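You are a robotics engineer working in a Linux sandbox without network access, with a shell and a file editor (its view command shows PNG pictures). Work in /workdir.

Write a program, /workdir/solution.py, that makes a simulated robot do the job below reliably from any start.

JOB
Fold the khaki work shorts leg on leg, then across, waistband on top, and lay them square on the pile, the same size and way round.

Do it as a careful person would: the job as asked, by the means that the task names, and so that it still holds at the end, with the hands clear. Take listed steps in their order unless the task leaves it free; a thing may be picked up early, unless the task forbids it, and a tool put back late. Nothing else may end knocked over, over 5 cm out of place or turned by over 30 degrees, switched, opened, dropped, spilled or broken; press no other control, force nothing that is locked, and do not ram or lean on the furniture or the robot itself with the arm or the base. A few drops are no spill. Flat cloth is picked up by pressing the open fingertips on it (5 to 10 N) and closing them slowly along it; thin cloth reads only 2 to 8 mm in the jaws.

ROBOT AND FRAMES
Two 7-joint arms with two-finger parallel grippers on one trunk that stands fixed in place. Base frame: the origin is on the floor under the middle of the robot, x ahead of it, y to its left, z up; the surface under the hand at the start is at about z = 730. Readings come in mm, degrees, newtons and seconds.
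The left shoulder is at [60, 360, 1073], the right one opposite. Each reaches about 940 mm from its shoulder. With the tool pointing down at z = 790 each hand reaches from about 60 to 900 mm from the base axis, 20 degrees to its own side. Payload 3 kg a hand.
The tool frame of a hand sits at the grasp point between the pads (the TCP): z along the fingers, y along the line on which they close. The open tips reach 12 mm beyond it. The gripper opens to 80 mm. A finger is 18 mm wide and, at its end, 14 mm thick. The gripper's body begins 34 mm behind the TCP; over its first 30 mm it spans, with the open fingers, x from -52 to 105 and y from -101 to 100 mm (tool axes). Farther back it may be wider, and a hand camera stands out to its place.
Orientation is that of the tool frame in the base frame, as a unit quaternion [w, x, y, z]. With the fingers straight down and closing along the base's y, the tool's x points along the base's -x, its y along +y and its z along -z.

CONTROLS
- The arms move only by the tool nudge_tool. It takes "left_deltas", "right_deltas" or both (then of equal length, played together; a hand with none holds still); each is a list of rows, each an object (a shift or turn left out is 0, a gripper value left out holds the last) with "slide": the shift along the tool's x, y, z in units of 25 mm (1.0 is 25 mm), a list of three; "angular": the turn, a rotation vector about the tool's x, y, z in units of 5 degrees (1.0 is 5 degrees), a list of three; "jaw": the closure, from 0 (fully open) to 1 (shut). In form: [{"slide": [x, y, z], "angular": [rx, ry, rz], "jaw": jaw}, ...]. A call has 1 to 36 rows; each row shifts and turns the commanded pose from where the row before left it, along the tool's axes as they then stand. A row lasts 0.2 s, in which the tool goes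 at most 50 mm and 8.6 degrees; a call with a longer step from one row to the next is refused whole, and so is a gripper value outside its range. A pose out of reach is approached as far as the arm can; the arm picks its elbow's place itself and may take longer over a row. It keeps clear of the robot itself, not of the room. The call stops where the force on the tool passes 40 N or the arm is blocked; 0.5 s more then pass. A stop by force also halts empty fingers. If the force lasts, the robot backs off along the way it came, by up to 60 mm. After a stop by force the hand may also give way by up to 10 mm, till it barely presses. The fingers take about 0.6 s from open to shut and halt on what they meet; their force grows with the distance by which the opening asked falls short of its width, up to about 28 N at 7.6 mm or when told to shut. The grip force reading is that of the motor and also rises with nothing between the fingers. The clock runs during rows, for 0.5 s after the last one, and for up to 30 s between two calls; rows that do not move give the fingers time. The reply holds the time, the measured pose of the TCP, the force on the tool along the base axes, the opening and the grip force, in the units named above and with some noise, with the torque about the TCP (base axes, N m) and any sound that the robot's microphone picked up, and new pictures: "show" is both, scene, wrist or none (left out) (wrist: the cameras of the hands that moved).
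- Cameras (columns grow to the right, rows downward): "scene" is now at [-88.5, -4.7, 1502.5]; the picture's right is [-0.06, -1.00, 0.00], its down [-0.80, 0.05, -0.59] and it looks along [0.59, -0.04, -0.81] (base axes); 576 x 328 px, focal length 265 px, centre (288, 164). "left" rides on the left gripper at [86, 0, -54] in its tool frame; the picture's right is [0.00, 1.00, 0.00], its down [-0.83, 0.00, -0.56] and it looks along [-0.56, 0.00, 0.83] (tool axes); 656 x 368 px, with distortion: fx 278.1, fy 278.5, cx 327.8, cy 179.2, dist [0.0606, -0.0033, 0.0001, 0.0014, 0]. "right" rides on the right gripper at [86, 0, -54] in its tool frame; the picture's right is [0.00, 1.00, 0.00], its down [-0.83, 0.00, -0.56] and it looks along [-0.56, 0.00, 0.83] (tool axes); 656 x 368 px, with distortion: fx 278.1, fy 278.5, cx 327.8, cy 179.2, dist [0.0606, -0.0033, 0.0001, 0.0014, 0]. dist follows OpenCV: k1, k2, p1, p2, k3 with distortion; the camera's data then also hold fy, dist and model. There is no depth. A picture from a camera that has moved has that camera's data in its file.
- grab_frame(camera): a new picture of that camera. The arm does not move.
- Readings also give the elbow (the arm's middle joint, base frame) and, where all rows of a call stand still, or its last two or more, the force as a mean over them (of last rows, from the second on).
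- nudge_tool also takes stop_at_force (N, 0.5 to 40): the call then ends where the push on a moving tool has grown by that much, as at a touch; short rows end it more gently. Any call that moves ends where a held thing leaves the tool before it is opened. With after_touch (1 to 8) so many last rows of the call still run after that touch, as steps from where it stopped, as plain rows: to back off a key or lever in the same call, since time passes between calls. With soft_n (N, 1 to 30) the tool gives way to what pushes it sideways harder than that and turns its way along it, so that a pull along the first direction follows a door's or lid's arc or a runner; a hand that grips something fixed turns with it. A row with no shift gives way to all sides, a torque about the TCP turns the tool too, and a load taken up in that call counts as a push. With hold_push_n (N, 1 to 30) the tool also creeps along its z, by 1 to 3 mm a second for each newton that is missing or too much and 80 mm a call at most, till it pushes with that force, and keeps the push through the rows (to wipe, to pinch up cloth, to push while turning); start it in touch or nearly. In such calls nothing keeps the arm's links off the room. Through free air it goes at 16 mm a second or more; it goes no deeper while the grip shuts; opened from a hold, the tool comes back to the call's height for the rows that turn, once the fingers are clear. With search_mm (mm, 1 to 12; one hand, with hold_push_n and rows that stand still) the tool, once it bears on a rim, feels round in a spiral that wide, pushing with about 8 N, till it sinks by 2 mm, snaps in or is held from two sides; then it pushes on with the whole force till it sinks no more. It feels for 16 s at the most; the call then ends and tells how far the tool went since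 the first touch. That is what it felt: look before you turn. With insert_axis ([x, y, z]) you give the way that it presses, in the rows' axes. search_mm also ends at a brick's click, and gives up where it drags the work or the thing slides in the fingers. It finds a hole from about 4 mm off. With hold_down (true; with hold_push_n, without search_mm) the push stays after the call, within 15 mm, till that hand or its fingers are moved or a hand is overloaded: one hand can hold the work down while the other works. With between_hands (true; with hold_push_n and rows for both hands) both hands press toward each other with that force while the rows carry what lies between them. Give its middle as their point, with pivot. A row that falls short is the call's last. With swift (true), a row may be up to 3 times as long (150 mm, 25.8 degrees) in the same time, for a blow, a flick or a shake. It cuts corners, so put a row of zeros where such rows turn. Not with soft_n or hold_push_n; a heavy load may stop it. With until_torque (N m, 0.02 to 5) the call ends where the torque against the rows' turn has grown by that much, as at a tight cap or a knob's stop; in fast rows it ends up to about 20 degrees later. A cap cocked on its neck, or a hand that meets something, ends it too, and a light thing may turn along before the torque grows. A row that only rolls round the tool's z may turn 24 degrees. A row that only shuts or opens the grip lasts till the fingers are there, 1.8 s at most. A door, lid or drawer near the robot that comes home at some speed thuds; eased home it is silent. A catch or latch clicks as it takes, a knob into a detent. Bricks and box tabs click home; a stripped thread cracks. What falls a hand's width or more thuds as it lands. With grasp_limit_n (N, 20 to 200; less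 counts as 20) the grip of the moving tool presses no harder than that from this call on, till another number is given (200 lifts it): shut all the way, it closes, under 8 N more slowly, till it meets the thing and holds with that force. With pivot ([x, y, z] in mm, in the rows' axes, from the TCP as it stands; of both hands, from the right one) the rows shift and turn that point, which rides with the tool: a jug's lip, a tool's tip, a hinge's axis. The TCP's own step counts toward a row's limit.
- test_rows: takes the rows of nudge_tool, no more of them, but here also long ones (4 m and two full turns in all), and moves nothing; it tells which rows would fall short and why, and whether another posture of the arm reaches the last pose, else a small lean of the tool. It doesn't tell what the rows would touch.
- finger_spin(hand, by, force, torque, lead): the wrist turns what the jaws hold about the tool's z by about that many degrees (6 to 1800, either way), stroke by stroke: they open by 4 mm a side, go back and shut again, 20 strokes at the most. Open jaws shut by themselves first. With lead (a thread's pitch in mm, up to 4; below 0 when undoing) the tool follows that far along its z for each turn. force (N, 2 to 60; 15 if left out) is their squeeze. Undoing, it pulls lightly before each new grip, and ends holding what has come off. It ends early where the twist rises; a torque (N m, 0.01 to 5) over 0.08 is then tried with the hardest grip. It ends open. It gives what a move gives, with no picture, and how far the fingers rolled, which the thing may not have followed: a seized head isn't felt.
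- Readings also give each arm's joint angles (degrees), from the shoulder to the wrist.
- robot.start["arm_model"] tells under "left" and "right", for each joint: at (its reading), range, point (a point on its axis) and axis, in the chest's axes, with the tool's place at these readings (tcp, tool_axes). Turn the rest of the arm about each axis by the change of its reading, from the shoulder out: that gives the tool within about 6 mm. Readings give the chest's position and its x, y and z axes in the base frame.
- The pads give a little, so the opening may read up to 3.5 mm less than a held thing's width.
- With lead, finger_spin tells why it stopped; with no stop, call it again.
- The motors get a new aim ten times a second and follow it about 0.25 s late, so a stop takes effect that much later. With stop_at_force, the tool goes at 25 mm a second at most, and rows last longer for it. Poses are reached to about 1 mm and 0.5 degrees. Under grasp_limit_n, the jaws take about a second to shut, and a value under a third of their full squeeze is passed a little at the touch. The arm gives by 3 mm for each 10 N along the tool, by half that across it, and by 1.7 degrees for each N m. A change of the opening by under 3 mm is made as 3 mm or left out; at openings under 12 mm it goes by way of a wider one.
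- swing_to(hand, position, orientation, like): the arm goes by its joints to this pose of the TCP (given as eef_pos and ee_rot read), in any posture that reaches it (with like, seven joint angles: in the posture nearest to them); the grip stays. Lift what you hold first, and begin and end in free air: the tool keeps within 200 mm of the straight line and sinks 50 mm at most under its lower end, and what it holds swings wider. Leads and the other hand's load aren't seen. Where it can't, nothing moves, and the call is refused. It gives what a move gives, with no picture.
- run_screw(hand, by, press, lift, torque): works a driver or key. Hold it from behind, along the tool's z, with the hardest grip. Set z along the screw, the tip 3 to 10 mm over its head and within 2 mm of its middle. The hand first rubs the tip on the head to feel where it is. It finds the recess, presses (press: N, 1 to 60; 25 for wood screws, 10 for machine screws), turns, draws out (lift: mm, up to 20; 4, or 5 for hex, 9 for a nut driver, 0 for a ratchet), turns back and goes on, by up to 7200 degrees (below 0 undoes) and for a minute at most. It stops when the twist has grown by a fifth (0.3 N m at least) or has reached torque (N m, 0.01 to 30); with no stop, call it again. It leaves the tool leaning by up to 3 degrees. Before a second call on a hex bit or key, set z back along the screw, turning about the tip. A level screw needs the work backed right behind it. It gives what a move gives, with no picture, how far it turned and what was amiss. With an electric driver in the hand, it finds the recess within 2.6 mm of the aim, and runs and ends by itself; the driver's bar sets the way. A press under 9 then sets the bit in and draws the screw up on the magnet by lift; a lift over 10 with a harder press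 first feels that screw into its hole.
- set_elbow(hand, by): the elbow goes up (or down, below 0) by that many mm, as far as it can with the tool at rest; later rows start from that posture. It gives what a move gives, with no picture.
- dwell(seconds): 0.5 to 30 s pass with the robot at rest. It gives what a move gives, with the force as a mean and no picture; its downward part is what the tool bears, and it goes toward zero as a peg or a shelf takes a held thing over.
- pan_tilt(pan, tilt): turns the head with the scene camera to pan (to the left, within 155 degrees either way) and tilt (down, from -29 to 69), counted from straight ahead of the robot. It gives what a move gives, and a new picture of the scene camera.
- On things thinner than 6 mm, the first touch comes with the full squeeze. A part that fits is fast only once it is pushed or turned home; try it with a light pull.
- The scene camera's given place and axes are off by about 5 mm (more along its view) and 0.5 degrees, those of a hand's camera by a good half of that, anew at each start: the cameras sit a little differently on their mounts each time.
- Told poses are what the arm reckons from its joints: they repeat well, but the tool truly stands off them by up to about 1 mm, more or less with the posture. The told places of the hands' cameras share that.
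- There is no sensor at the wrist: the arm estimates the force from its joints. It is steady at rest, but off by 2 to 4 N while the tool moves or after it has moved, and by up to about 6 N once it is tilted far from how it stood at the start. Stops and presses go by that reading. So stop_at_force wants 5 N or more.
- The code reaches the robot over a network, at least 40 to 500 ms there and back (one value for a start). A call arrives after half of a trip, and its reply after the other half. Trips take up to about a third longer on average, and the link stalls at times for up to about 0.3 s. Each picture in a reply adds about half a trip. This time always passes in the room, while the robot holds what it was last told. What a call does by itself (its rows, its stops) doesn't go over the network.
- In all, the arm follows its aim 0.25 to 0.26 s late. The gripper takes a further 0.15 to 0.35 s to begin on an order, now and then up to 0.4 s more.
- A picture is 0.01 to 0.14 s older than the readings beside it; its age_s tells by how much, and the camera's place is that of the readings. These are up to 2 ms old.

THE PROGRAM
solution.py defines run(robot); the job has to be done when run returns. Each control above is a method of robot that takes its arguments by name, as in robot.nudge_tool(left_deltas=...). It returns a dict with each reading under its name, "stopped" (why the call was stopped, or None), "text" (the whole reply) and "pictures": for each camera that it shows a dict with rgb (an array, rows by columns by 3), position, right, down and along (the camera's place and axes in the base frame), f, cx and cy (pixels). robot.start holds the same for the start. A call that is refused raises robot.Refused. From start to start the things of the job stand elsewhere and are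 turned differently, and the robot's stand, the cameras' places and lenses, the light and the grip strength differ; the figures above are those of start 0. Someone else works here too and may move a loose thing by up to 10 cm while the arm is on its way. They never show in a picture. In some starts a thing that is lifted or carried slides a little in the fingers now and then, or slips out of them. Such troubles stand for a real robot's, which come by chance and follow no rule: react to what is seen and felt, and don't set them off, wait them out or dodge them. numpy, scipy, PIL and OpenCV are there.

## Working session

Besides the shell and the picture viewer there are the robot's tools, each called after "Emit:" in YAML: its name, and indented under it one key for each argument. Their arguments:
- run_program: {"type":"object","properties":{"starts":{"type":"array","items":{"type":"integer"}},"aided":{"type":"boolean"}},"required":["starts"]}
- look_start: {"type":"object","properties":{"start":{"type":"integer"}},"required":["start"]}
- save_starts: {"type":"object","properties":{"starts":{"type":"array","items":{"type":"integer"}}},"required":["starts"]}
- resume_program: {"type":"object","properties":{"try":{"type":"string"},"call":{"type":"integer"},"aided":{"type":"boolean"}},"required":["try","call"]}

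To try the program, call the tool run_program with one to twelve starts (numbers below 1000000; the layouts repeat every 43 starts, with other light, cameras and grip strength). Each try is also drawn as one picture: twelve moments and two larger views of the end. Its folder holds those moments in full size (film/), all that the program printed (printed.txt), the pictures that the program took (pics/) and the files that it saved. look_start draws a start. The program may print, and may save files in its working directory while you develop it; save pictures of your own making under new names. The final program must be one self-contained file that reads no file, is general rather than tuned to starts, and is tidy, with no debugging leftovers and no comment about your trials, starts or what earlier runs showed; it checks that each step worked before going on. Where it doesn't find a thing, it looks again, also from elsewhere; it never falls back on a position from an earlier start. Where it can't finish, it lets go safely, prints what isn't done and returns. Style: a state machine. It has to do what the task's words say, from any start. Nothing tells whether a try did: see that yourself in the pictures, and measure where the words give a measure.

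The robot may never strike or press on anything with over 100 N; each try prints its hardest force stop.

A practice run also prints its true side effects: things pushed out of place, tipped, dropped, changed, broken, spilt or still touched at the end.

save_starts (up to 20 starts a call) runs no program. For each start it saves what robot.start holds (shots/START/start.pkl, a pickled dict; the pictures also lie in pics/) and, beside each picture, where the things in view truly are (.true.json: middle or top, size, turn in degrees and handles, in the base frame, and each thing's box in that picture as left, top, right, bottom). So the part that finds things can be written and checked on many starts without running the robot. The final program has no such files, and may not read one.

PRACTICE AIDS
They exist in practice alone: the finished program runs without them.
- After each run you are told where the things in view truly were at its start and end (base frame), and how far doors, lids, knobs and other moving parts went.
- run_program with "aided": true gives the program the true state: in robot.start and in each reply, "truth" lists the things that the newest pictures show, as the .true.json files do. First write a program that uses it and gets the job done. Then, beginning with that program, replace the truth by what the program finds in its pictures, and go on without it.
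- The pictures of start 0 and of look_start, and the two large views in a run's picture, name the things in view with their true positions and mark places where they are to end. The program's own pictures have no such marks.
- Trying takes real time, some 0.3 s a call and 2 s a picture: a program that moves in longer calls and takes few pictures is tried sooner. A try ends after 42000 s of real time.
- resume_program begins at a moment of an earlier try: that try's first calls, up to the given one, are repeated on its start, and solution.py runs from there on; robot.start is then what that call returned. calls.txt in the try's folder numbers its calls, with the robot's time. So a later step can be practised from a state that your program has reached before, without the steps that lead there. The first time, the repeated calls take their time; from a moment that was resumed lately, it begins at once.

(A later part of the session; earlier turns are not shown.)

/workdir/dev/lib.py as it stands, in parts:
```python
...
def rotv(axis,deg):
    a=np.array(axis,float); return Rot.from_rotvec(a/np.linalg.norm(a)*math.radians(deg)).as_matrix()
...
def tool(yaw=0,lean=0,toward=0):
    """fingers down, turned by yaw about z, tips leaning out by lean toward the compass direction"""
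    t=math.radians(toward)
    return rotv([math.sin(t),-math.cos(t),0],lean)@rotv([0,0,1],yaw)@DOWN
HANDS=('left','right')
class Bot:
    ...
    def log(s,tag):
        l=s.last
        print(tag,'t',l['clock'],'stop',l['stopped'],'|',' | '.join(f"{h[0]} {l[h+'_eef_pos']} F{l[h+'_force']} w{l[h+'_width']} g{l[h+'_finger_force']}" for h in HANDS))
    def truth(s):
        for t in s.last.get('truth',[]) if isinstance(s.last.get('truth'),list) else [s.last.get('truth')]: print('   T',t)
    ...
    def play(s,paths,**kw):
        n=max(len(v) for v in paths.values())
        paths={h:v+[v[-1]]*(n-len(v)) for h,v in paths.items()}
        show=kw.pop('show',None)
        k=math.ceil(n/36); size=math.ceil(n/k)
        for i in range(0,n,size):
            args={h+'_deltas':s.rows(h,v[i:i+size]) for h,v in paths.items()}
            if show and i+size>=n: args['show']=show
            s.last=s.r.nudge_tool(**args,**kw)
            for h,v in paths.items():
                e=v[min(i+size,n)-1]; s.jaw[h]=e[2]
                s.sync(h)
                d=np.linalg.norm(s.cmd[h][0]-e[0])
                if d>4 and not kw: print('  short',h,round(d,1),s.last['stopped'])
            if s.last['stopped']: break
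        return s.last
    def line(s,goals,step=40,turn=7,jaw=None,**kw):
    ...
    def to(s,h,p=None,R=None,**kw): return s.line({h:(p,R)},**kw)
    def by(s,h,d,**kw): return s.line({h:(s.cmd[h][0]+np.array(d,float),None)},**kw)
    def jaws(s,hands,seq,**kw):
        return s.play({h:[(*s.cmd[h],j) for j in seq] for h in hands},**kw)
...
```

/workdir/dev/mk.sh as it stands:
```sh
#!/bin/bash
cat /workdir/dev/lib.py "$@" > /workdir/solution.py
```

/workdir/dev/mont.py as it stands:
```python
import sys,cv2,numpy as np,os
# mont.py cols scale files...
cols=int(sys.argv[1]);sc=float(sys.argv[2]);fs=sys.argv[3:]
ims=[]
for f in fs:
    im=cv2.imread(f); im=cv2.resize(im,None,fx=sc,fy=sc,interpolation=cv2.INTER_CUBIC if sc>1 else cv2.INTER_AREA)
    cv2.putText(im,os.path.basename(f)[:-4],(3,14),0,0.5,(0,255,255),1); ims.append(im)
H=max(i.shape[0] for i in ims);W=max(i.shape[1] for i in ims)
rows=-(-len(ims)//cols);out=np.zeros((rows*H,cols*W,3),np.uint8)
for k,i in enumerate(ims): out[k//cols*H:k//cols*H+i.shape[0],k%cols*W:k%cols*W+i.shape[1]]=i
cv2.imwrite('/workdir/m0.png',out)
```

View /workdir/m0.png

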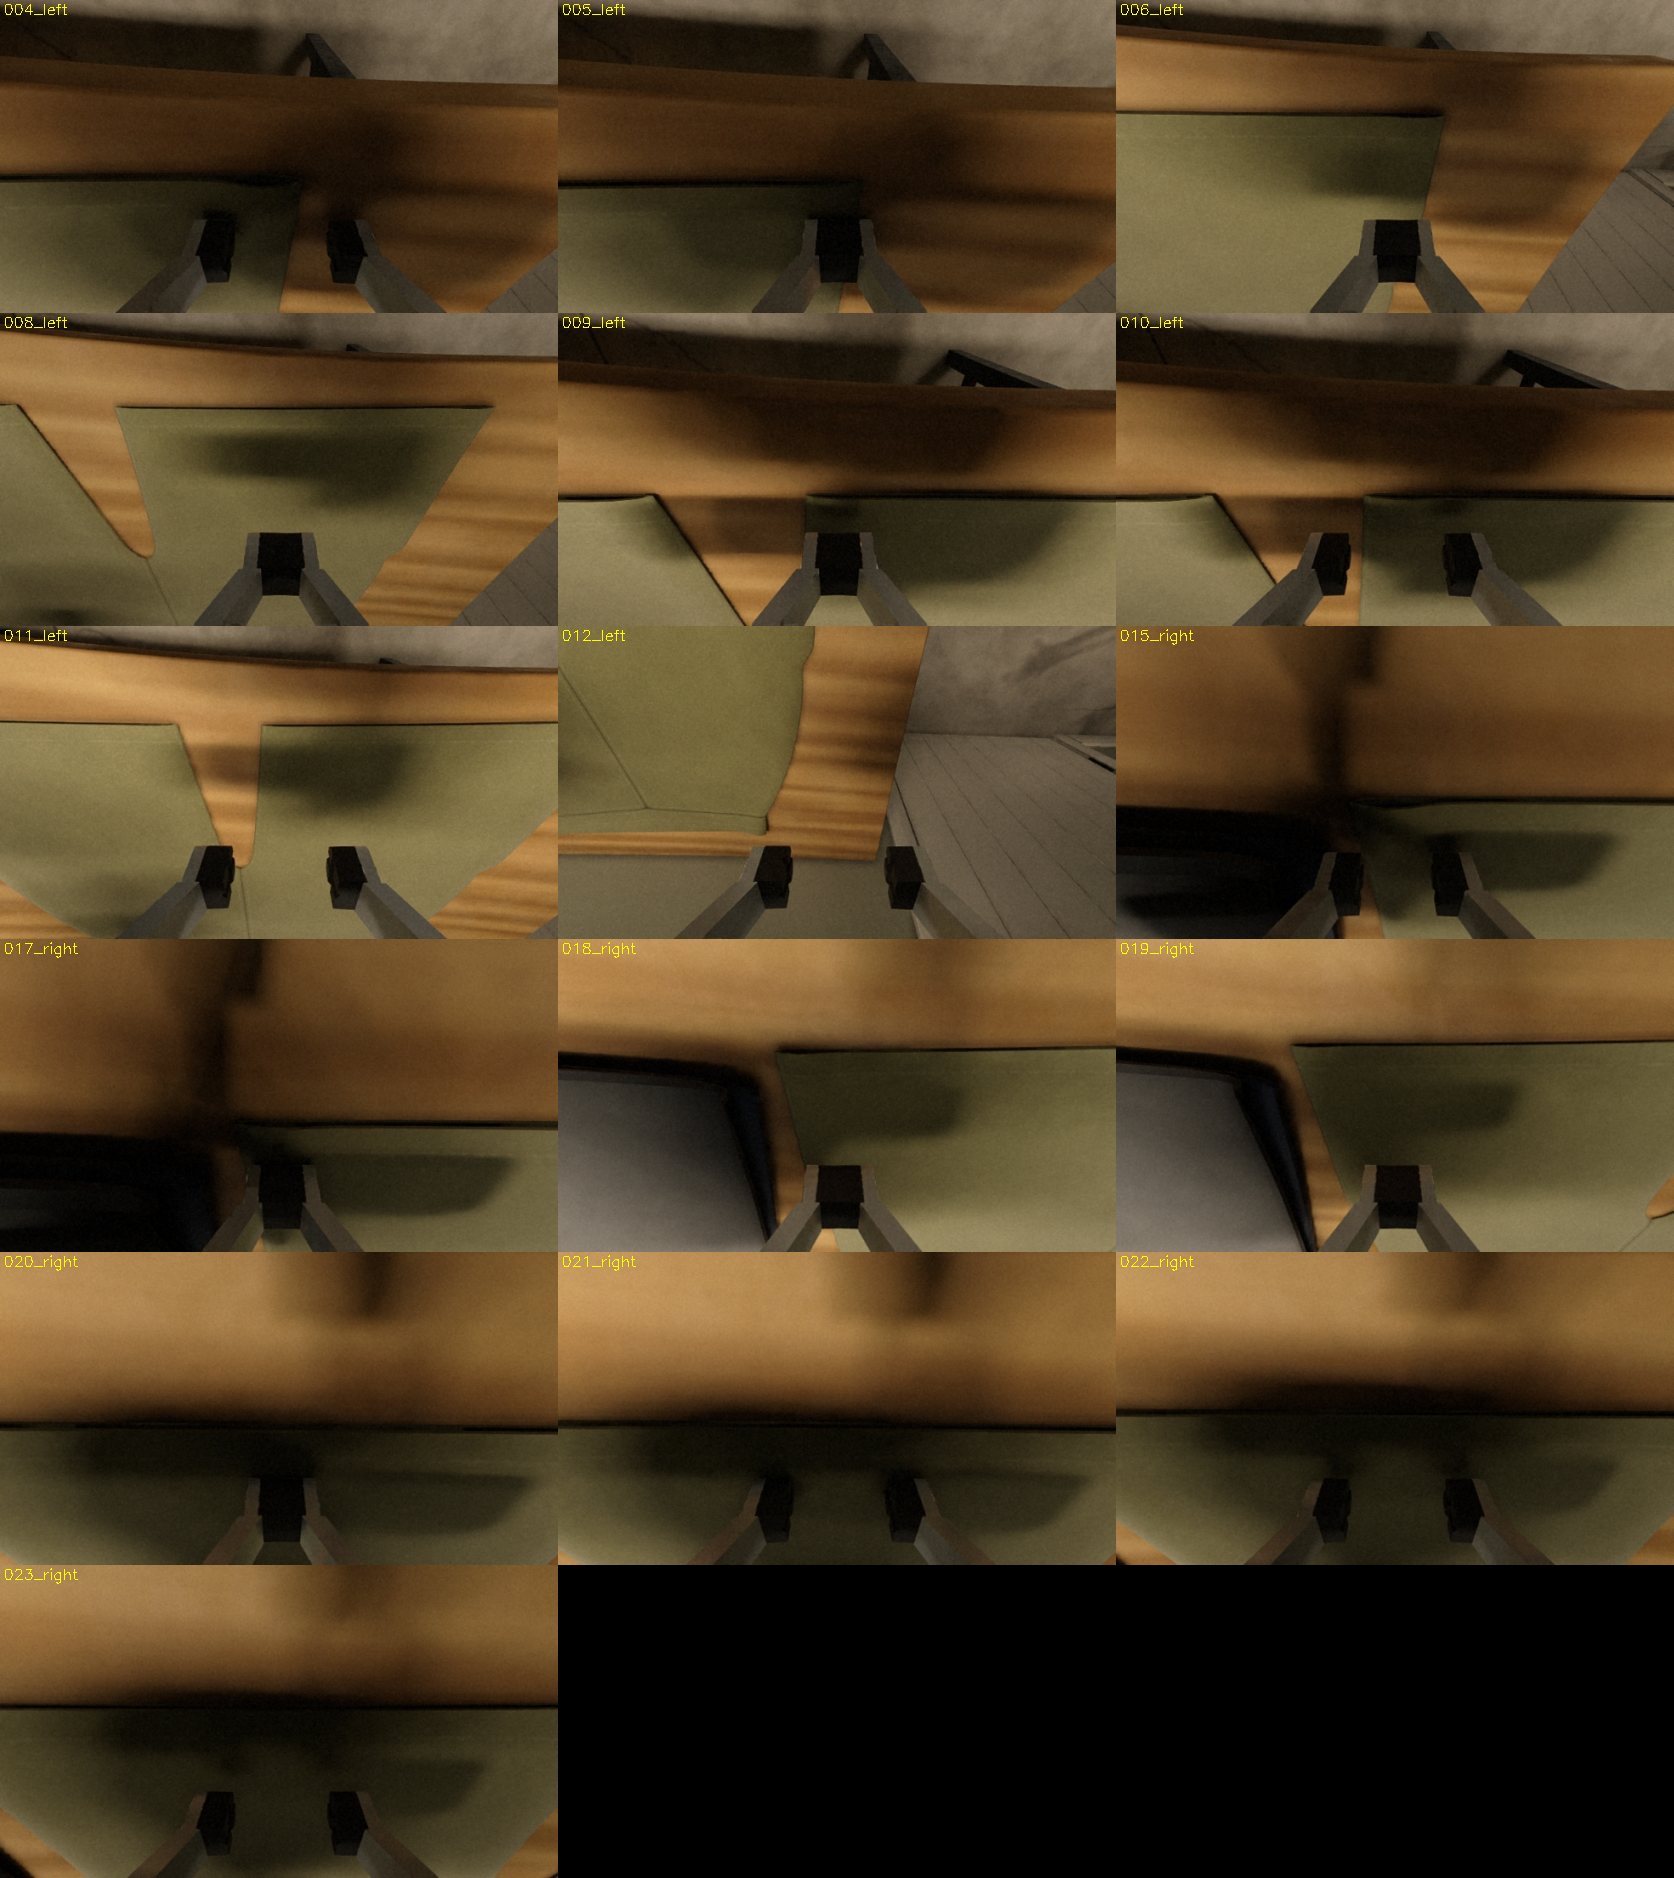

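```bash
cd /workdir; python3 - <<'E'
s=open('dev/lib.py').read()
s=s.replace("""                if d>4 and not kw: print('  short',h,round(d,1),s.last['stopped'])
""","""                if d>6 and not kw:
                    print('  short',h,round(d,1),s.last['text']); raise RuntimeError('short')
""")
s+='''
    def shorts(s):
        return [t for t in s.last['truth'] if 'khaki' in t['name']][0]
    def pinch(s,targets,opening,push=7,n=5,z0=752,show=None):
        j0=1-opening/80
        s.line({h:([t[0][0],t[0][1],z0+35],t[1]) for h,t in targets.items()},jaw=j0)
        s.line({h:([t[0][0],t[0][1],z0],t[1]) for h,t in targets.items()})
        kw={'show':show} if show else {}
        s.jaws(list(targets),[j0]*10,hold_push_n=push,**kw); s.log('touch')
        s.jaws(list(targets),list(np.linspace(j0,1,n+1)[1:])+[1],hold_push_n=push,**kw); s.log('pinch')
def variant(name):
    import os
    for i in range(100):
        try: os.mkdir(f'/tmp/var_{name}_{i}'); print('variant',i); return i
        except FileExistsError: pass
'''
open('dev/lib.py','w').write(s)
E
cat > dev/e2.py <<'E'

def run(robot):
    b=Bot(robot); v=variant('e2a'); t0=time.time()
    op,d=[(40,20),(70,22),(70,38)][v]
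    b.pinch({'left':((310,274-d+op/2),tool(3))},op,show='wrist')
    b.to('left',[310,255,805],step=15,show='wrist'); b.log('lift')
    b.to('left',[315,170,845],step=20); b.log('lift')
    b.to('left',[322,60,757],step=20,show='wrist'); b.log('down')
    b.jaws(['left'],[0.5,0.5],show='wrist'); b.log('open')
    b.by('left',[0,0,60],show='wrist'); b.log('up')
    print(t0,time.time()-t0)
E
dev/mk.sh dev/e2.py
```

```text
(no output)
```

Emit:
run_program:
  starts: [0,43,86]
  aided: true

```text
start 0: the program ran to its end; ended at 26 s after 9 calls; force stops 0; side effects: none; picture: runs/005_start0/film.png
truly, at the start (base frame, mm): khaki work shorts middle [533.0, -30.0, 733.0], its own corners (two of the hem, then the upper outer ends) [[279.0, 274.0, 737.0], [312.0, -359.0, 736.0], [785.0, -215.0, 737.0], [764.0, 177.0, 741.0]], the middle of its top edge [775.0, -17.0, 732.0], 100% lying open; folded grey shorts middle [455.0, -535.0, 754.0], turned -89.0 degrees; folded blue shorts middle [447.0, -537.0, 738.0], turned -92.0 degrees
truly, at the end (base frame, mm): khaki work shorts middle [523.0, -31.0, 734.0], its own corners (two of the hem, then the upper outer ends) [[292.0, 57.0, 759.0], [316.0, -353.0, 734.0], [770.0, -203.0, 735.0], [748.0, 190.0, 744.0]], the middle of its top edge [762.0, -4.0, 732.0], 86% lying open; folded grey shorts middle [455.0, -535.0, 754.0], turned -89.0 degrees; folded blue shorts middle [447.0, -537.0, 738.0], turned -92.0 degrees
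variant 1
touch t 8.8 stop None | l [310.6, 287.2, 744.3] F[-1.2, -0.8, 4.6] w70.0 g0.1 | r [535.5, -221.6, 969.4] F[0.5, -0.9, 0.4] w80.0 g0.0
pinch t 16.6 stop None | l [311.0, 286.3, 744.5] F[0.3, -1.0, 6.8] w6.7 g4.1 | r [535.5, -221.6, 969.3] F[0.7, -0.5, 0.6] w80.0 g0.1
lift t 18.5 stop None | l [309.5, 255.3, 803.3] F[0.5, -0.5, 0.1] w1.9 g28.0 | r [535.7, -221.5, 969.3] F[0.2, -0.6, 0.0] w80.0 g0.0
lift t 20.4 stop None | l [314.1, 170.2, 844.7] F[-1.2, -0.6, 0.1] w1.9 g28.1 | r [535.7, -221.5, 969.3] F[0.0, -0.6, 0.6] w80.0 g0.1
down t 22.7 stop None | l [321.2, 60.0, 757.8] F[-0.2, 1.4, 4.3] w2.0 g28.2 | r [535.6, -221.5, 969.4] F[0.4, -0.6, 0.5] w80.0 g0.1
open t 24.8 stop None | l [321.1, 59.7, 757.9] F[-1.2, -1.0, -0.1] w39.9 g0.0 | r [535.6, -221.6, 969.4] F[0.3, -0.6, 0.6] w80.0 g0.1
up t 26.1 stop None | l [321.4, 59.9, 817.2] F[-0.4, -0.1, -1.1] w39.9 g0.1 | r [535.5, -221.7, 969.4] F[0.2, -1.0, 0.5] w80.0 g0.0
1798825373.5068457 166.8717885017395

start 43: the program ran to its end; ended at 26 s after 9 calls; force stops 0; side effects: none; picture: runs/005_start43/film.png
truly, at the start (base frame, mm): khaki work shorts middle [533.0, -30.0, 733.0], its own corners (two of the hem, then the upper outer ends) [[279.0, 274.0, 737.0], [312.0, -359.0, 736.0], [785.0, -215.0, 737.0], [763.0, 177.0, 741.0]], the middle of its top edge [775.0, -17.0, 732.0], 100% lying open; folded grey shorts middle [455.0, -535.0, 754.0], turned -89.0 degrees; folded blue shorts middle [447.0, -537.0, 738.0], turned -92.0 degrees
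truly, at the end (base frame, mm): khaki work shorts middle [527.0, -35.0, 734.0], its own corners (two of the hem, then the upper outer ends) [[297.0, 47.0, 753.0], [315.0, -358.0, 735.0], [778.0, -207.0, 735.0], [752.0, 187.0, 742.0]], the middle of its top edge [766.0, -8.0, 732.0], 88% lying open; folded grey shorts middle [455.0, -535.0, 754.0], turned -89.0 degrees; folded blue shorts middle [447.0, -537.0, 738.0], turned -92.0 degrees
variant 0
touch t 8.9 stop None | l [311.0, 273.0, 744.1] F[-1.4, -0.4, 7.9] w40.0 g0.1 | r [495.6, -273.6, 1014.1] F[0.1, 0.6, 0.6] w80.0 g0.0
pinch t 16.1 stop None | l [311.3, 272.4, 744.7] F[-0.3, -2.9, 7.1] w2.6 g13.6 | r [495.6, -273.6, 1014.1] F[0.2, 0.5, 0.7] w80.0 g0.1
lift t 18.2 stop None | l [309.5, 255.1, 802.8] F[1.1, -1.3, -0.8] w2.6 g13.1 | r [495.8, -273.8, 1014.0] F[0.6, 0.2, 0.1] w80.0 g0.0
lift t 20.1 stop None | l [314.5, 170.0, 845.9] F[0.4, 0.9, -1.2] w2.6 g13.2 | r [495.7, -273.7, 1014.0] F[0.7, 0.4, 0.2] w80.0 g0.0
down t 22.5 stop None | l [322.0, 60.3, 757.4] F[0.0, 0.2, 1.6] w2.6 g13.8 | r [495.6, -273.7, 1014.1] F[0.8, 0.6, 0.5] w80.0 g0.1
open t 24.2 stop None | l [322.0, 59.2, 756.9] F[-0.2, -0.6, 0.4] w39.7 g0.0 | r [495.7, -273.8, 1014.0] F[0.8, 0.5, 0.4] w80.0 g0.0
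up t 25.6 stop None | l [322.1, 59.8, 816.4] F[0.4, -1.8, -0.7] w39.7 g0.1 | r [495.6, -274.0, 1013.9] F[0.9, 0.0, 0.3] w80.0 g0.0
1798825373.4706383 157.65500378608704

start 86: the program ran to its end; ended at 23 s after 9 calls; force stops 0; side effects: none; picture: runs/005_start86/film.png
truly, at the start (base frame, mm): khaki work shorts middle [533.0, -30.0, 733.0], its own corners (two of the hem, then the upper outer ends) [[279.0, 274.0, 737.0], [312.0, -359.0, 736.0], [785.0, -215.0, 737.0], [763.0, 177.0, 741.0]], the middle of its top edge [775.0, -17.0, 732.0], 100% lying open; folded grey shorts middle [455.0, -535.0, 754.0], turned -89.0 degrees; folded blue shorts middle [447.0, -537.0, 738.0], turned -92.0 degrees
truly, at the end (base frame, mm): khaki work shorts middle [528.0, -34.0, 734.0], its own corners (two of the hem, then the upper outer ends) [[297.0, 52.0, 748.0], [316.0, -357.0, 735.0], [776.0, -209.0, 735.0], [756.0, 184.0, 743.0]], the middle of its top edge [767.0, -10.0, 732.0], 87% lying open; folded grey shorts middle [455.0, -535.0, 754.0], turned -89.0 degrees; folded blue shorts middle [447.0, -537.0, 738.0], turned -92.0 degrees
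variant 2
touch t 8.5 stop None | l [310.2, 270.9, 744.5] F[-2.6, 0.2, 11.9] w69.9 g0.1 | r [482.3, -219.7, 988.3] F[0.4, 1.0, -1.0] w80.0 g0.0
pinch t 14.1 stop None | l [310.5, 270.3, 745.3] F[0.0, -1.1, 1.6] w2.3 g40.1 | r [482.2, -219.9, 988.3] F[-0.7, 0.5, -0.4] w80.0 g0.1
lift t 16.0 stop None | l [309.5, 256.4, 803.5] F[-1.1, -2.1, 1.5] w2.3 g39.4 | r [482.5, -219.3, 988.2] F[1.0, 1.0, 0.2] w80.0 g0.1
lift t 17.8 stop None | l [315.0, 169.0, 845.2] F[-0.5, 0.0, -0.4] w2.3 g40.2 | r [482.3, -219.7, 988.2] F[0.8, 0.7, 0.7] w80.0 g0.0
down t 20.2 stop None | l [322.9, 60.6, 757.4] F[-1.7, 2.6, 1.7] w2.3 g40.2 | r [482.4, -219.6, 988.3] F[0.8, 0.9, 0.9] w80.0 g0.0
open t 22.0 stop None | l [322.4, 60.5, 757.3] F[-0.7, 0.9, -0.4] w40.3 g0.2 | r [482.3, -219.7, 988.2] F[0.7, 0.9, 0.8] w80.0 g0.1
up t 23.2 stop None | l [322.3, 59.7, 817.1] F[-1.3, 0.9, -1.2] w40.3 g0.1 | r [482.4, -219.9, 988.1] F[0.6, 1.0, 0.6] w80.0 g0.0
1798825374.1150975 145.15643429756165
```

```bash
cd /workdir; cat > dev/crop.py <<'E'
import sys,cv2,numpy as np,os
# crop.py cols scale x0 y0 x1 y1 files...
cols=int(sys.argv[1]);sc=float(sys.argv[2]);x0,y0,x1,y1=map(int,sys.argv[3:7]);fs=sys.argv[7:]
ims=[]
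for f in fs:
    im=cv2.imread(f)[y0:y1,x0:x1]; im=(255*(im/255.)**0.6).astype(np.uint8); im=cv2.resize(im,None,fx=sc,fy=sc,interpolation=cv2.INTER_CUBIC if sc>1 else cv2.INTER_AREA)
    cv2.putText(im,f.split('/')[-3][:3]+' '+os.path.basename(f)[:-4],(3,14),0,0.45,(0,255,255),1); ims.append(im)
H=max(i.shape[0] for i in ims);W=max(i.shape[1] for i in ims)
rows=-(-len(ims)//cols);out=np.zeros((rows*H,cols*W,3),np.uint8)
for k,i in enumerate(ims): out[k//cols*H:k//cols*H+i.shape[0],k%cols*W:k%cols*W+i.shape[1]]=i
cv2.imwrite('/workdir/m0.png',out)
E
python3 dev/crop.py 6 0.85 168 100 488 368 $(for R in $(ls -d runs/* | tail -3); do ls $R/pics/*_left.png | grep -v 000_; done)
```

```text
(no output)
```

View /workdir/m0.png

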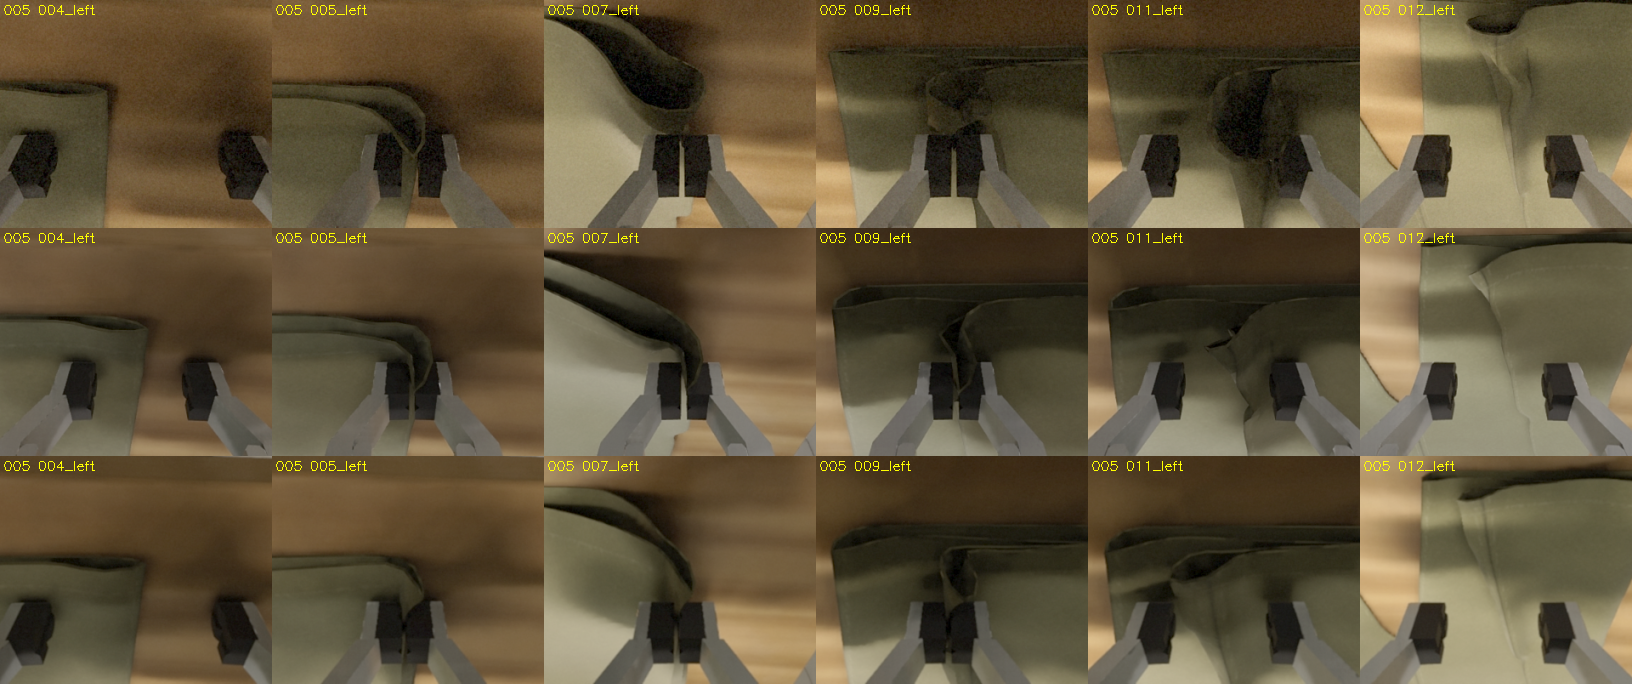

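```bash
cd /workdir; cat > dev/kin.py <<'E'
import numpy as np, pickle, math, sys
sys.path.insert(0,'/workdir/dev')
from lib import *
S=pickle.load(open('/workdir/shots/0/start.pkl','rb'))
CH=np.array([0,0,1073.])
class Arm:
    def __init__(s,h):
        m=S['arm_model'][h]; s.at=np.array(m['at']); s.rng=np.array(m['range']); s.pt=np.array(m['point'])+CH
        s.ax=np.array(m['axis']); s.ax/=np.linalg.norm(s.ax,axis=1)[:,None]; s.tcp=np.array(m['tcp'])+CH; s.R=np.array(m['tool_axes']).T; s.q=s.at.copy()
    def fk(s,q):
        R=np.eye(3);t=np.zeros(3);P=[];A=[]
        for i in range(7):
            P.append(R@s.pt[i]+t);A.append(R@s.ax[i])
            r=rotv(s.ax[i],q[i]-s.at[i]); t=R@(s.pt[i]-r@s.pt[i])+t; R=R@r
        return R@s.tcp+t,R@s.R,np.array(P),np.array(A)
    def ik(s,p,R,q=None,it=120):
        q=(s.q if q is None else q).copy()
        for k in range(it):
            t,Q,P,A=s.fk(q)
            e=np.r_[(p-t)/300,Rot.from_matrix(R@Q.T).as_rotvec()]
            if np.linalg.norm(e)<1e-3 and k>10: break
            J=np.vstack([np.cross(A,t-P).T/300,A.T]); Ji=J.T@np.linalg.inv(J@J.T+1e-3*np.eye(6))
            mid=s.rng.mean(1);half=np.ptp(s.rng,axis=1)/2; g=-((q-mid)/half)**7*0.3; g[2]-=q[2]/1500
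            if k>it*0.6: g*=0
            dq=Ji@np.clip(e,-.2,.2)+(np.eye(7)-Ji@J)@g
            q=np.clip(q+np.degrees(dq),s.rng[:,0]+1,s.rng[:,1]-1)
        t,Q,P,A=s.fk(q); s.q=q
        return q,np.linalg.norm(p-t),math.degrees(Rot.from_matrix(R@Q.T).magnitude()),P
def wrist(h,p,R):
    d=np.array(p)-207*R[:,2]-np.array([60,360 if h=='left' else -360,1073]); dz=d@R[:,2]; dr=math.sqrt(d@d-dz*dz)
    return math.hypot(dr-88,dz)
E
cat >> dev/lib.py <<'E'
def unit(v): v=np.array(v,float); return v/np.linalg.norm(v)
def dense(keys,step=30,turn=6):
    """keys: list of dicts hand->(p,R); returns hand->list of (p,R) evenly cut"""
    out={h:[] for h in keys[0]}
    for a,b in zip(keys,keys[1:]):
        n=1
        for h in a:
            n=max(n,math.ceil(np.linalg.norm(np.array(b[h][0])-a[h][0])/step),math.ceil(math.degrees(Rot.from_matrix(a[h][1].T@b[h][1]).magnitude())/turn))
        for h in a:
            w=Rot.from_matrix(a[h][1].T@b[h][1]).as_rotvec()
            out[h]+=[(np.array(a[h][0])+(np.array(b[h][0])-a[h][0])*i/n,a[h][1]@Rot.from_rotvec(w*i/n).as_matrix()) for i in range(1,n+1)]
    return out
def follow(b,keys,step=30,turn=6,**kw):
    d=dense([{h:b.cmd[h] for h in keys[0]}]+keys,step,turn)
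    return b.play({h:[(p,R,b.jaw[h]) for p,R in v] for h,v in d.items()},**kw)
E
cat > dev/e3.py <<'E'

def run(robot):
    b=Bot(robot)
    hl,hr,wr,wl=[np.array(c[:2]) for c in b.shorts()['own_corners']]
    a=unit((hl+hr)/2-(wl+wr)/2); n=unit(hl-hr); yaw=math.degrees(math.atan2(n[1],n[0]))-90
    W=wl+a*22; H=hl-a*25
    RL=tool(yaw,15,yaw); RR=tool(yaw,0)
    b.line({'left':([*W,830],RL),'right':([450,50,900],RR)})
    RR0=tool(yaw,8,yaw+90)
    b.line({'right':([*H,830],RR0)})
    b.pinch({'left':(W,RL),'right':(H+n*2,RR0)},50,show='wrist')
    W1=wr+a*22+n*18; H1=hr-a*25+n*18
    keys=[]
    for t in np.linspace(0,1,13)[1:]:
        c=(1-math.cos(math.pi*t))/2; s=math.sin(math.pi*t)
        ax=[*a,0]
        keys.append({'left':(np.r_[W+(W1-W)*c,748+12*t+120*s],RL),'right':(np.r_[H+(H1-H)*c,748+12*t+200*s],RR0 if t<0.2 else RR)})
    for k in (keys[:3],keys[3:6],keys[6:9],keys[9:]):
        follow(b,k,show='both'); b.log('arc')
    b.jaws(['left','right'],[0.4,0.4],show='wrist')
    b.line({h:(b.cmd[h][0]+[0,-10,70],None) for h in HANDS},show='wrist')
    b.line({'left':([600,330,1000],tool()),'right':([560,-330,1000],tool())},show='both'); b.truth()
E
dev/mk.sh dev/e3.py
```

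```text
(no output)
```

Emit:
run_program:
  starts: [13]
  aided: true

```text
start 13: the program ran to its end; ended at 33 s after 13 calls; force stops 0; side effects: none; picture: runs/006_start13/film.png
truly, at the start (base frame, mm): khaki work shorts middle [528.0, 119.0, 733.0], its own corners (two of the hem, then the upper outer ends) [[266.0, 416.0, 736.0], [316.0, -216.0, 736.0], [785.0, -60.0, 737.0], [753.0, 332.0, 741.0]], the middle of its top edge [769.0, 138.0, 732.0], 100% lying open; folded grey shorts middle [552.0, -502.0, 754.0], turned -74.0 degrees; folded blue shorts middle [543.0, -494.0, 738.0], turned -77.0 degrees
truly, at the end (base frame, mm): khaki work shorts middle [570.0, 57.0, 736.0], its own corners (two of the hem, then the upper outer ends) [[551.0, 368.0, 734.0], [325.0, -202.0, 735.0], [787.0, -36.0, 734.0], [779.0, -46.0, 756.0]], the middle of its top edge [770.0, 144.0, 746.0], 71% lying open; folded grey shorts middle [552.0, -502.0, 754.0], turned -74.0 degrees; folded blue shorts middle [543.0, -494.0, 738.0], turned -77.0 degrees
touch t 12.0 stop None | l [731.9, 329.9, 747.8] F[-2.6, -0.8, 6.7] w49.9 g0.0 | r [290.5, 421.3, 749.9] F[-0.1, -3.1, 6.5] w50.2 g0.0
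pinch t 14.3 stop None | l [732.8, 330.6, 748.2] F[-2.6, 1.1, 7.3] w4.1 g21.5 | r [290.6, 421.1, 746.2] F[0.5, -1.3, 6.1] w0.0 g16.1
arc t 16.4 stop None | l [735.1, 275.4, 832.8] F[-2.2, 0.0, -1.4] w3.2 g21.2 | r [299.2, 328.6, 889.5] F[0.5, 0.3, -1.5] w0.0 g16.8
arc t 19.8 stop None | l [746.1, 142.6, 874.6] F[-2.2, 0.8, -1.4] w3.2 g21.0 | r [315.3, 111.0, 954.0] F[-1.8, -0.7, 0.8] w0.0 g16.6
arc t 22.4 stop None | l [757.1, 12.0, 841.5] F[-0.4, -0.8, 0.9] w3.2 g21.3 | r [331.1, -106.9, 897.8] F[-0.5, 0.6, -0.2] w0.0 g16.5
arc t 25.3 stop None | l [761.4, -45.1, 759.7] F[-1.8, -0.2, -0.8] w3.2 g20.8 | r [338.8, -195.9, 760.8] F[0.3, -0.5, 1.5] w0.0 g16.5
   T {'name': 'khaki work shorts', 'centre': [570.0, 57.0, 736.0], 'corners': [[296.0, 80.0, 732.0], [325.0, -202.0, 735.0], [787.0, -36.0, 734.0], [551.0, 368.0, 734.0]], 'top_z': 759.0, 'own_corners': [[551.0, 368.0, 734.0], [325.0, -202.0, 735.0], [787.0, -36.0, 734.0], [779.0, -46.0, 756.0]], 'lies_open': 0.71, 'neck': [770.0, 144.0, 746.0]}
   T {'name': 'folded grey shorts', 'centre': [552.0, -502.0, 754.0], 'size': [317.0, 278.0, 16.0], 'yaw': -74.0, 'tilt': 0, 'foot_top_z': [746.0, 762.0]}
   T {'name': 'folded blue shorts', 'centre': [543.0, -494.0, 738.0], 'size': [317.0, 278.0, 16.0], 'yaw': -77.0, 'tilt': 0, 'foot_top_z': [727.0, 748.0]}
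```

```bash
cd /workdir; R=$(ls -d runs/* | tail -1); ls $R/pics/*.png | xargs -n1 basename | tr '\n' ' '; python3 dev/mont.py 3 0.9 $(ls $R/pics/*_scene.png)
```

```text
000_left.png 000_right.png 000_scene.png 006_left.png 006_right.png 008_left.png 008_right.png 009_left.png 009_right.png 009_scene.png 010_left.png 010_right.png 010_scene.png 011_left.png 011_right.png 011_scene.png 012_left.png 012_right.png 012_scene.png 013_left.png 013_right.png 014_left.png 014_right.png 015_left.png 015_right.png 015_scene.png 
```

View /workdir/m0.png

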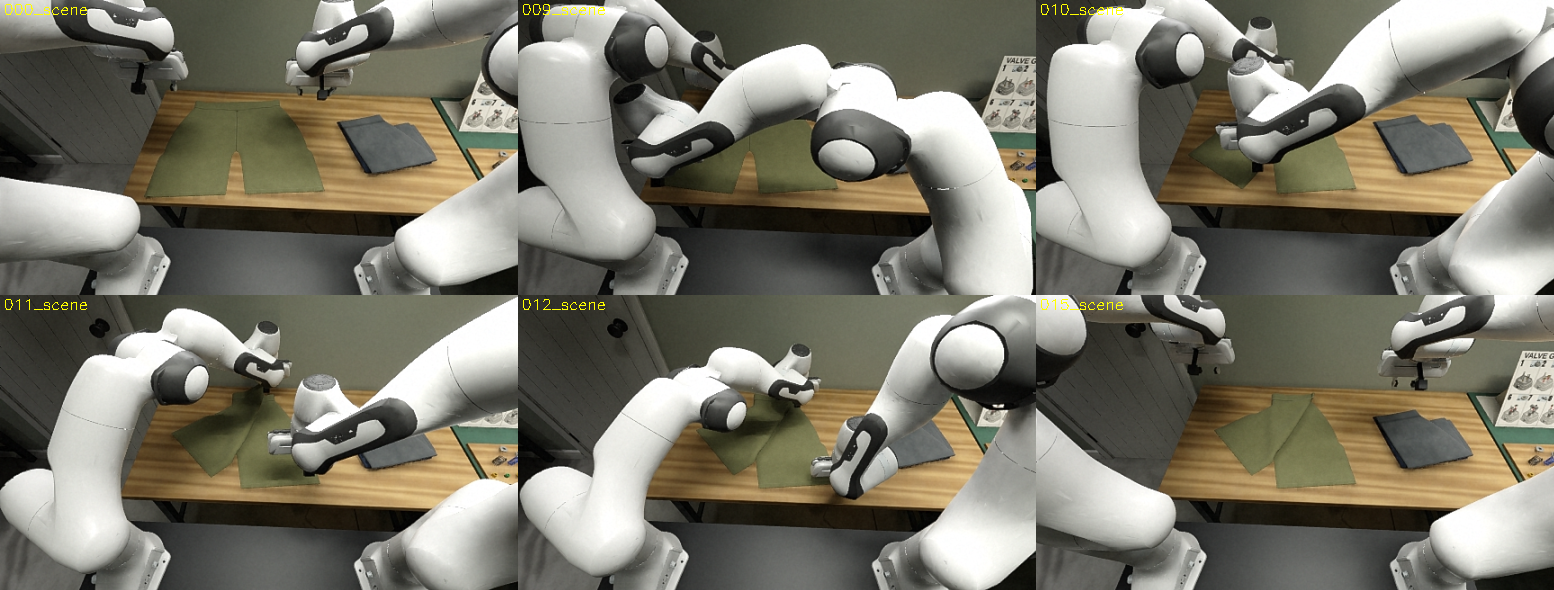

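```bash
cd /workdir; P=runs/006_start13/pics; python3 dev/crop.py 5 0.85 168 100 488 368 $P/006_right.png $P/008_right.png $P/009_right.png $P/006_left.png $P/008_left.png $P/009_left.png $P/011_left.png $P/012_left.png $P/013_left.png $P/014_left.png
```

```text
(no output)
```

View /workdir/m0.png

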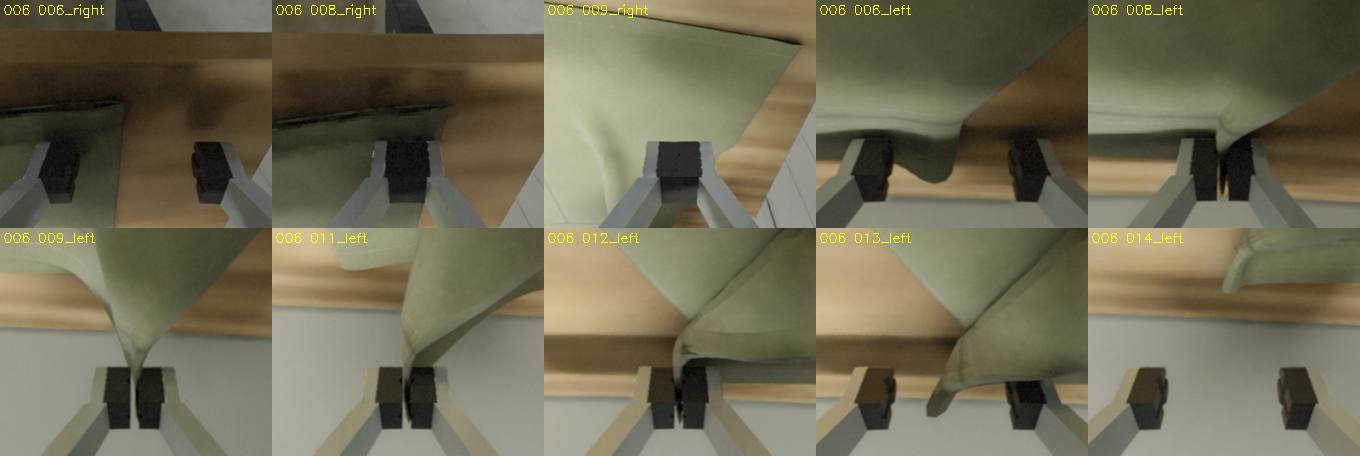

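```bash
cd /workdir; cat > dev/e3.py <<'E'

def run(robot):
    b=Bot(robot)
    hl,hr,wr,wl=[np.array(c[:2]) for c in b.shorts()['own_corners']]
    a=unit((hl+hr)/2-(wl+wr)/2); n=unit(hl-hr); yaw=math.degrees(math.atan2(n[1],n[0]))-90
    al=40; out=n*math.cos(math.radians(al))+a*math.sin(math.radians(al))
    W=wl+a*22; H=hl-out*12
    RL=tool(yaw,15,yaw); RR0=tool(yaw+al,15,yaw+al)
    b.line({'left':([*W,830],RL),'right':([450,50,900],RR0)})
    b.line({'right':([*H,830],RR0)})
    b.pinch({'left':(W,RL),'right':(H,RR0)},50,show='wrist')
    out1=-n*math.cos(math.radians(al))+a*math.sin(math.radians(al))
    W1=wr+a*22+n*20; H1=hr-out1*26
    keys=[]
    for t in np.linspace(0,1,13)[1:]:
        c=(1-math.cos(math.pi*t))/2; s=math.sin(math.pi*t); y=yaw+al*(1-2*c)
        keys.append({'left':(np.r_[W+(W1-W)*c,748+12*t+120*s],RL),'right':(np.r_[H+(H1-H)*c,748+12*t+200*s],tool(y,15*(1-c),y))})
    for k in (keys[:3],keys[3:6],keys[6:9],keys[9:]):
        follow(b,k,show='both'); b.log('arc')
    b.jaws(['left','right'],[0.4,0.4],show='wrist')
    b.line({h:(b.cmd[h][0]+[10,0,60],None) for h in HANDS},show='wrist')
    b.line({'left':([600,330,1000],tool()),'right':([560,-330,1000],tool())},show='both'); b.truth()
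E
dev/mk.sh dev/e3.py
cat > dev/last.sh <<'E'
ls -dt /workdir/runs/* | head -${1:-1} | sort
E
chmod +x dev/last.sh
```

```text
(no output)
```

Emit:
run_program:
  starts: [13]
  aided: true

```text
start 13: the program ran to its end; ended at 37 s after 13 calls; force stops 0; side effects: none; picture: runs/007_start13/film.png
truly, at the start (base frame, mm): khaki work shorts middle [528.0, 119.0, 733.0], its own corners (two of the hem, then the upper outer ends) [[266.0, 416.0, 736.0], [316.0, -216.0, 736.0], [785.0, -60.0, 737.0], [753.0, 332.0, 741.0]], the middle of its top edge [769.0, 138.0, 732.0], 100% lying open; folded grey shorts middle [552.0, -502.0, 754.0], turned -74.0 degrees; folded blue shorts middle [543.0, -494.0, 738.0], turned -77.0 degrees
truly, at the end (base frame, mm): khaki work shorts middle [537.0, -20.0, 736.0], its own corners (two of the hem, then the upper outer ends) [[320.0, -200.0, 752.0], [324.0, -204.0, 732.0], [785.0, -36.0, 733.0], [770.0, -62.0, 755.0]], the middle of its top edge [766.0, 122.0, 757.0], 52% lying open; folded grey shorts middle [552.0, -502.0, 754.0], turned -74.0 degrees; folded blue shorts middle [543.0, -494.0, 738.0], turned -77.0 degrees
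touch t 11.6 stop None | l [734.6, 330.6, 747.7] F[-3.2, 0.0, 5.7] w49.9 g0.3 | r [276.9, 409.7, 746.1] F[-1.0, -2.0, 7.4] w50.2 g1.2
pinch t 19.3 stop None | l [734.6, 330.9, 748.1] F[-2.5, 0.3, 6.9] w8.4 g3.6 | r [278.7, 409.6, 746.2] F[2.2, -3.4, 7.3] w3.5 g8.6
arc t 22.4 stop None | l [734.4, 274.9, 833.6] F[0.3, -0.8, 0.5] w2.9 g16.4 | r [281.4, 318.5, 888.9] F[-0.9, 0.2, -2.2] w3.5 g8.3
arc t 25.2 stop None | l [746.6, 144.6, 872.8] F[-1.8, 0.3, -0.2] w2.9 g16.7 | r [303.3, 106.5, 953.7] F[-0.8, 0.4, -0.7] w3.2 g8.4
arc t 27.8 stop None | l [757.2, 12.7, 842.9] F[-0.4, 1.2, -1.4] w2.9 g16.0 | r [322.9, -107.0, 898.7] F[-0.5, 1.5, 0.3] w3.5 g8.6
arc t 30.2 stop None | l [761.7, -41.6, 759.3] F[-1.2, 0.5, 0.3] w2.9 g16.1 | r [330.8, -195.1, 760.5] F[0.7, 0.5, 0.3] w3.5 g8.2
   T {'name': 'khaki work shorts', 'centre': [537.0, -20.0, 736.0], 'corners': [[294.0, 79.0, 732.0], [311.0, -210.0, 752.0], [771.0, -72.0, 753.0], [766.0, 136.0, 743.0]], 'top_z': 762.0, 'own_corners': [[320.0, -200.0, 752.0], [324.0, -204.0, 732.0], [785.0, -36.0, 733.0], [770.0, -62.0, 755.0]], 'lies_open': 0.52, 'neck': [766.0, 122.0, 757.0]}
   T {'name': 'folded grey shorts', 'centre': [552.0, -502.0, 754.0], 'size': [317.0, 278.0, 16.0], 'yaw': -74.0, 'tilt': 0, 'foot_top_z': [746.0, 762.0]}
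   T {'name': 'folded blue shorts', 'centre': [543.0, -494.0, 738.0], 'size': [317.0, 278.0, 16.0], 'yaw': -77.0, 'tilt': 0, 'foot_top_z': [727.0, 748.0]}
```

```bash
cd /workdir; R=$(dev/last.sh); python3 dev/mont.py 4 0.7 $(ls $R/pics/*_scene.png | tail -4) $(ls $R/pics/*_right.png | tail -9 | head -8)
```

```text
(no output)
```

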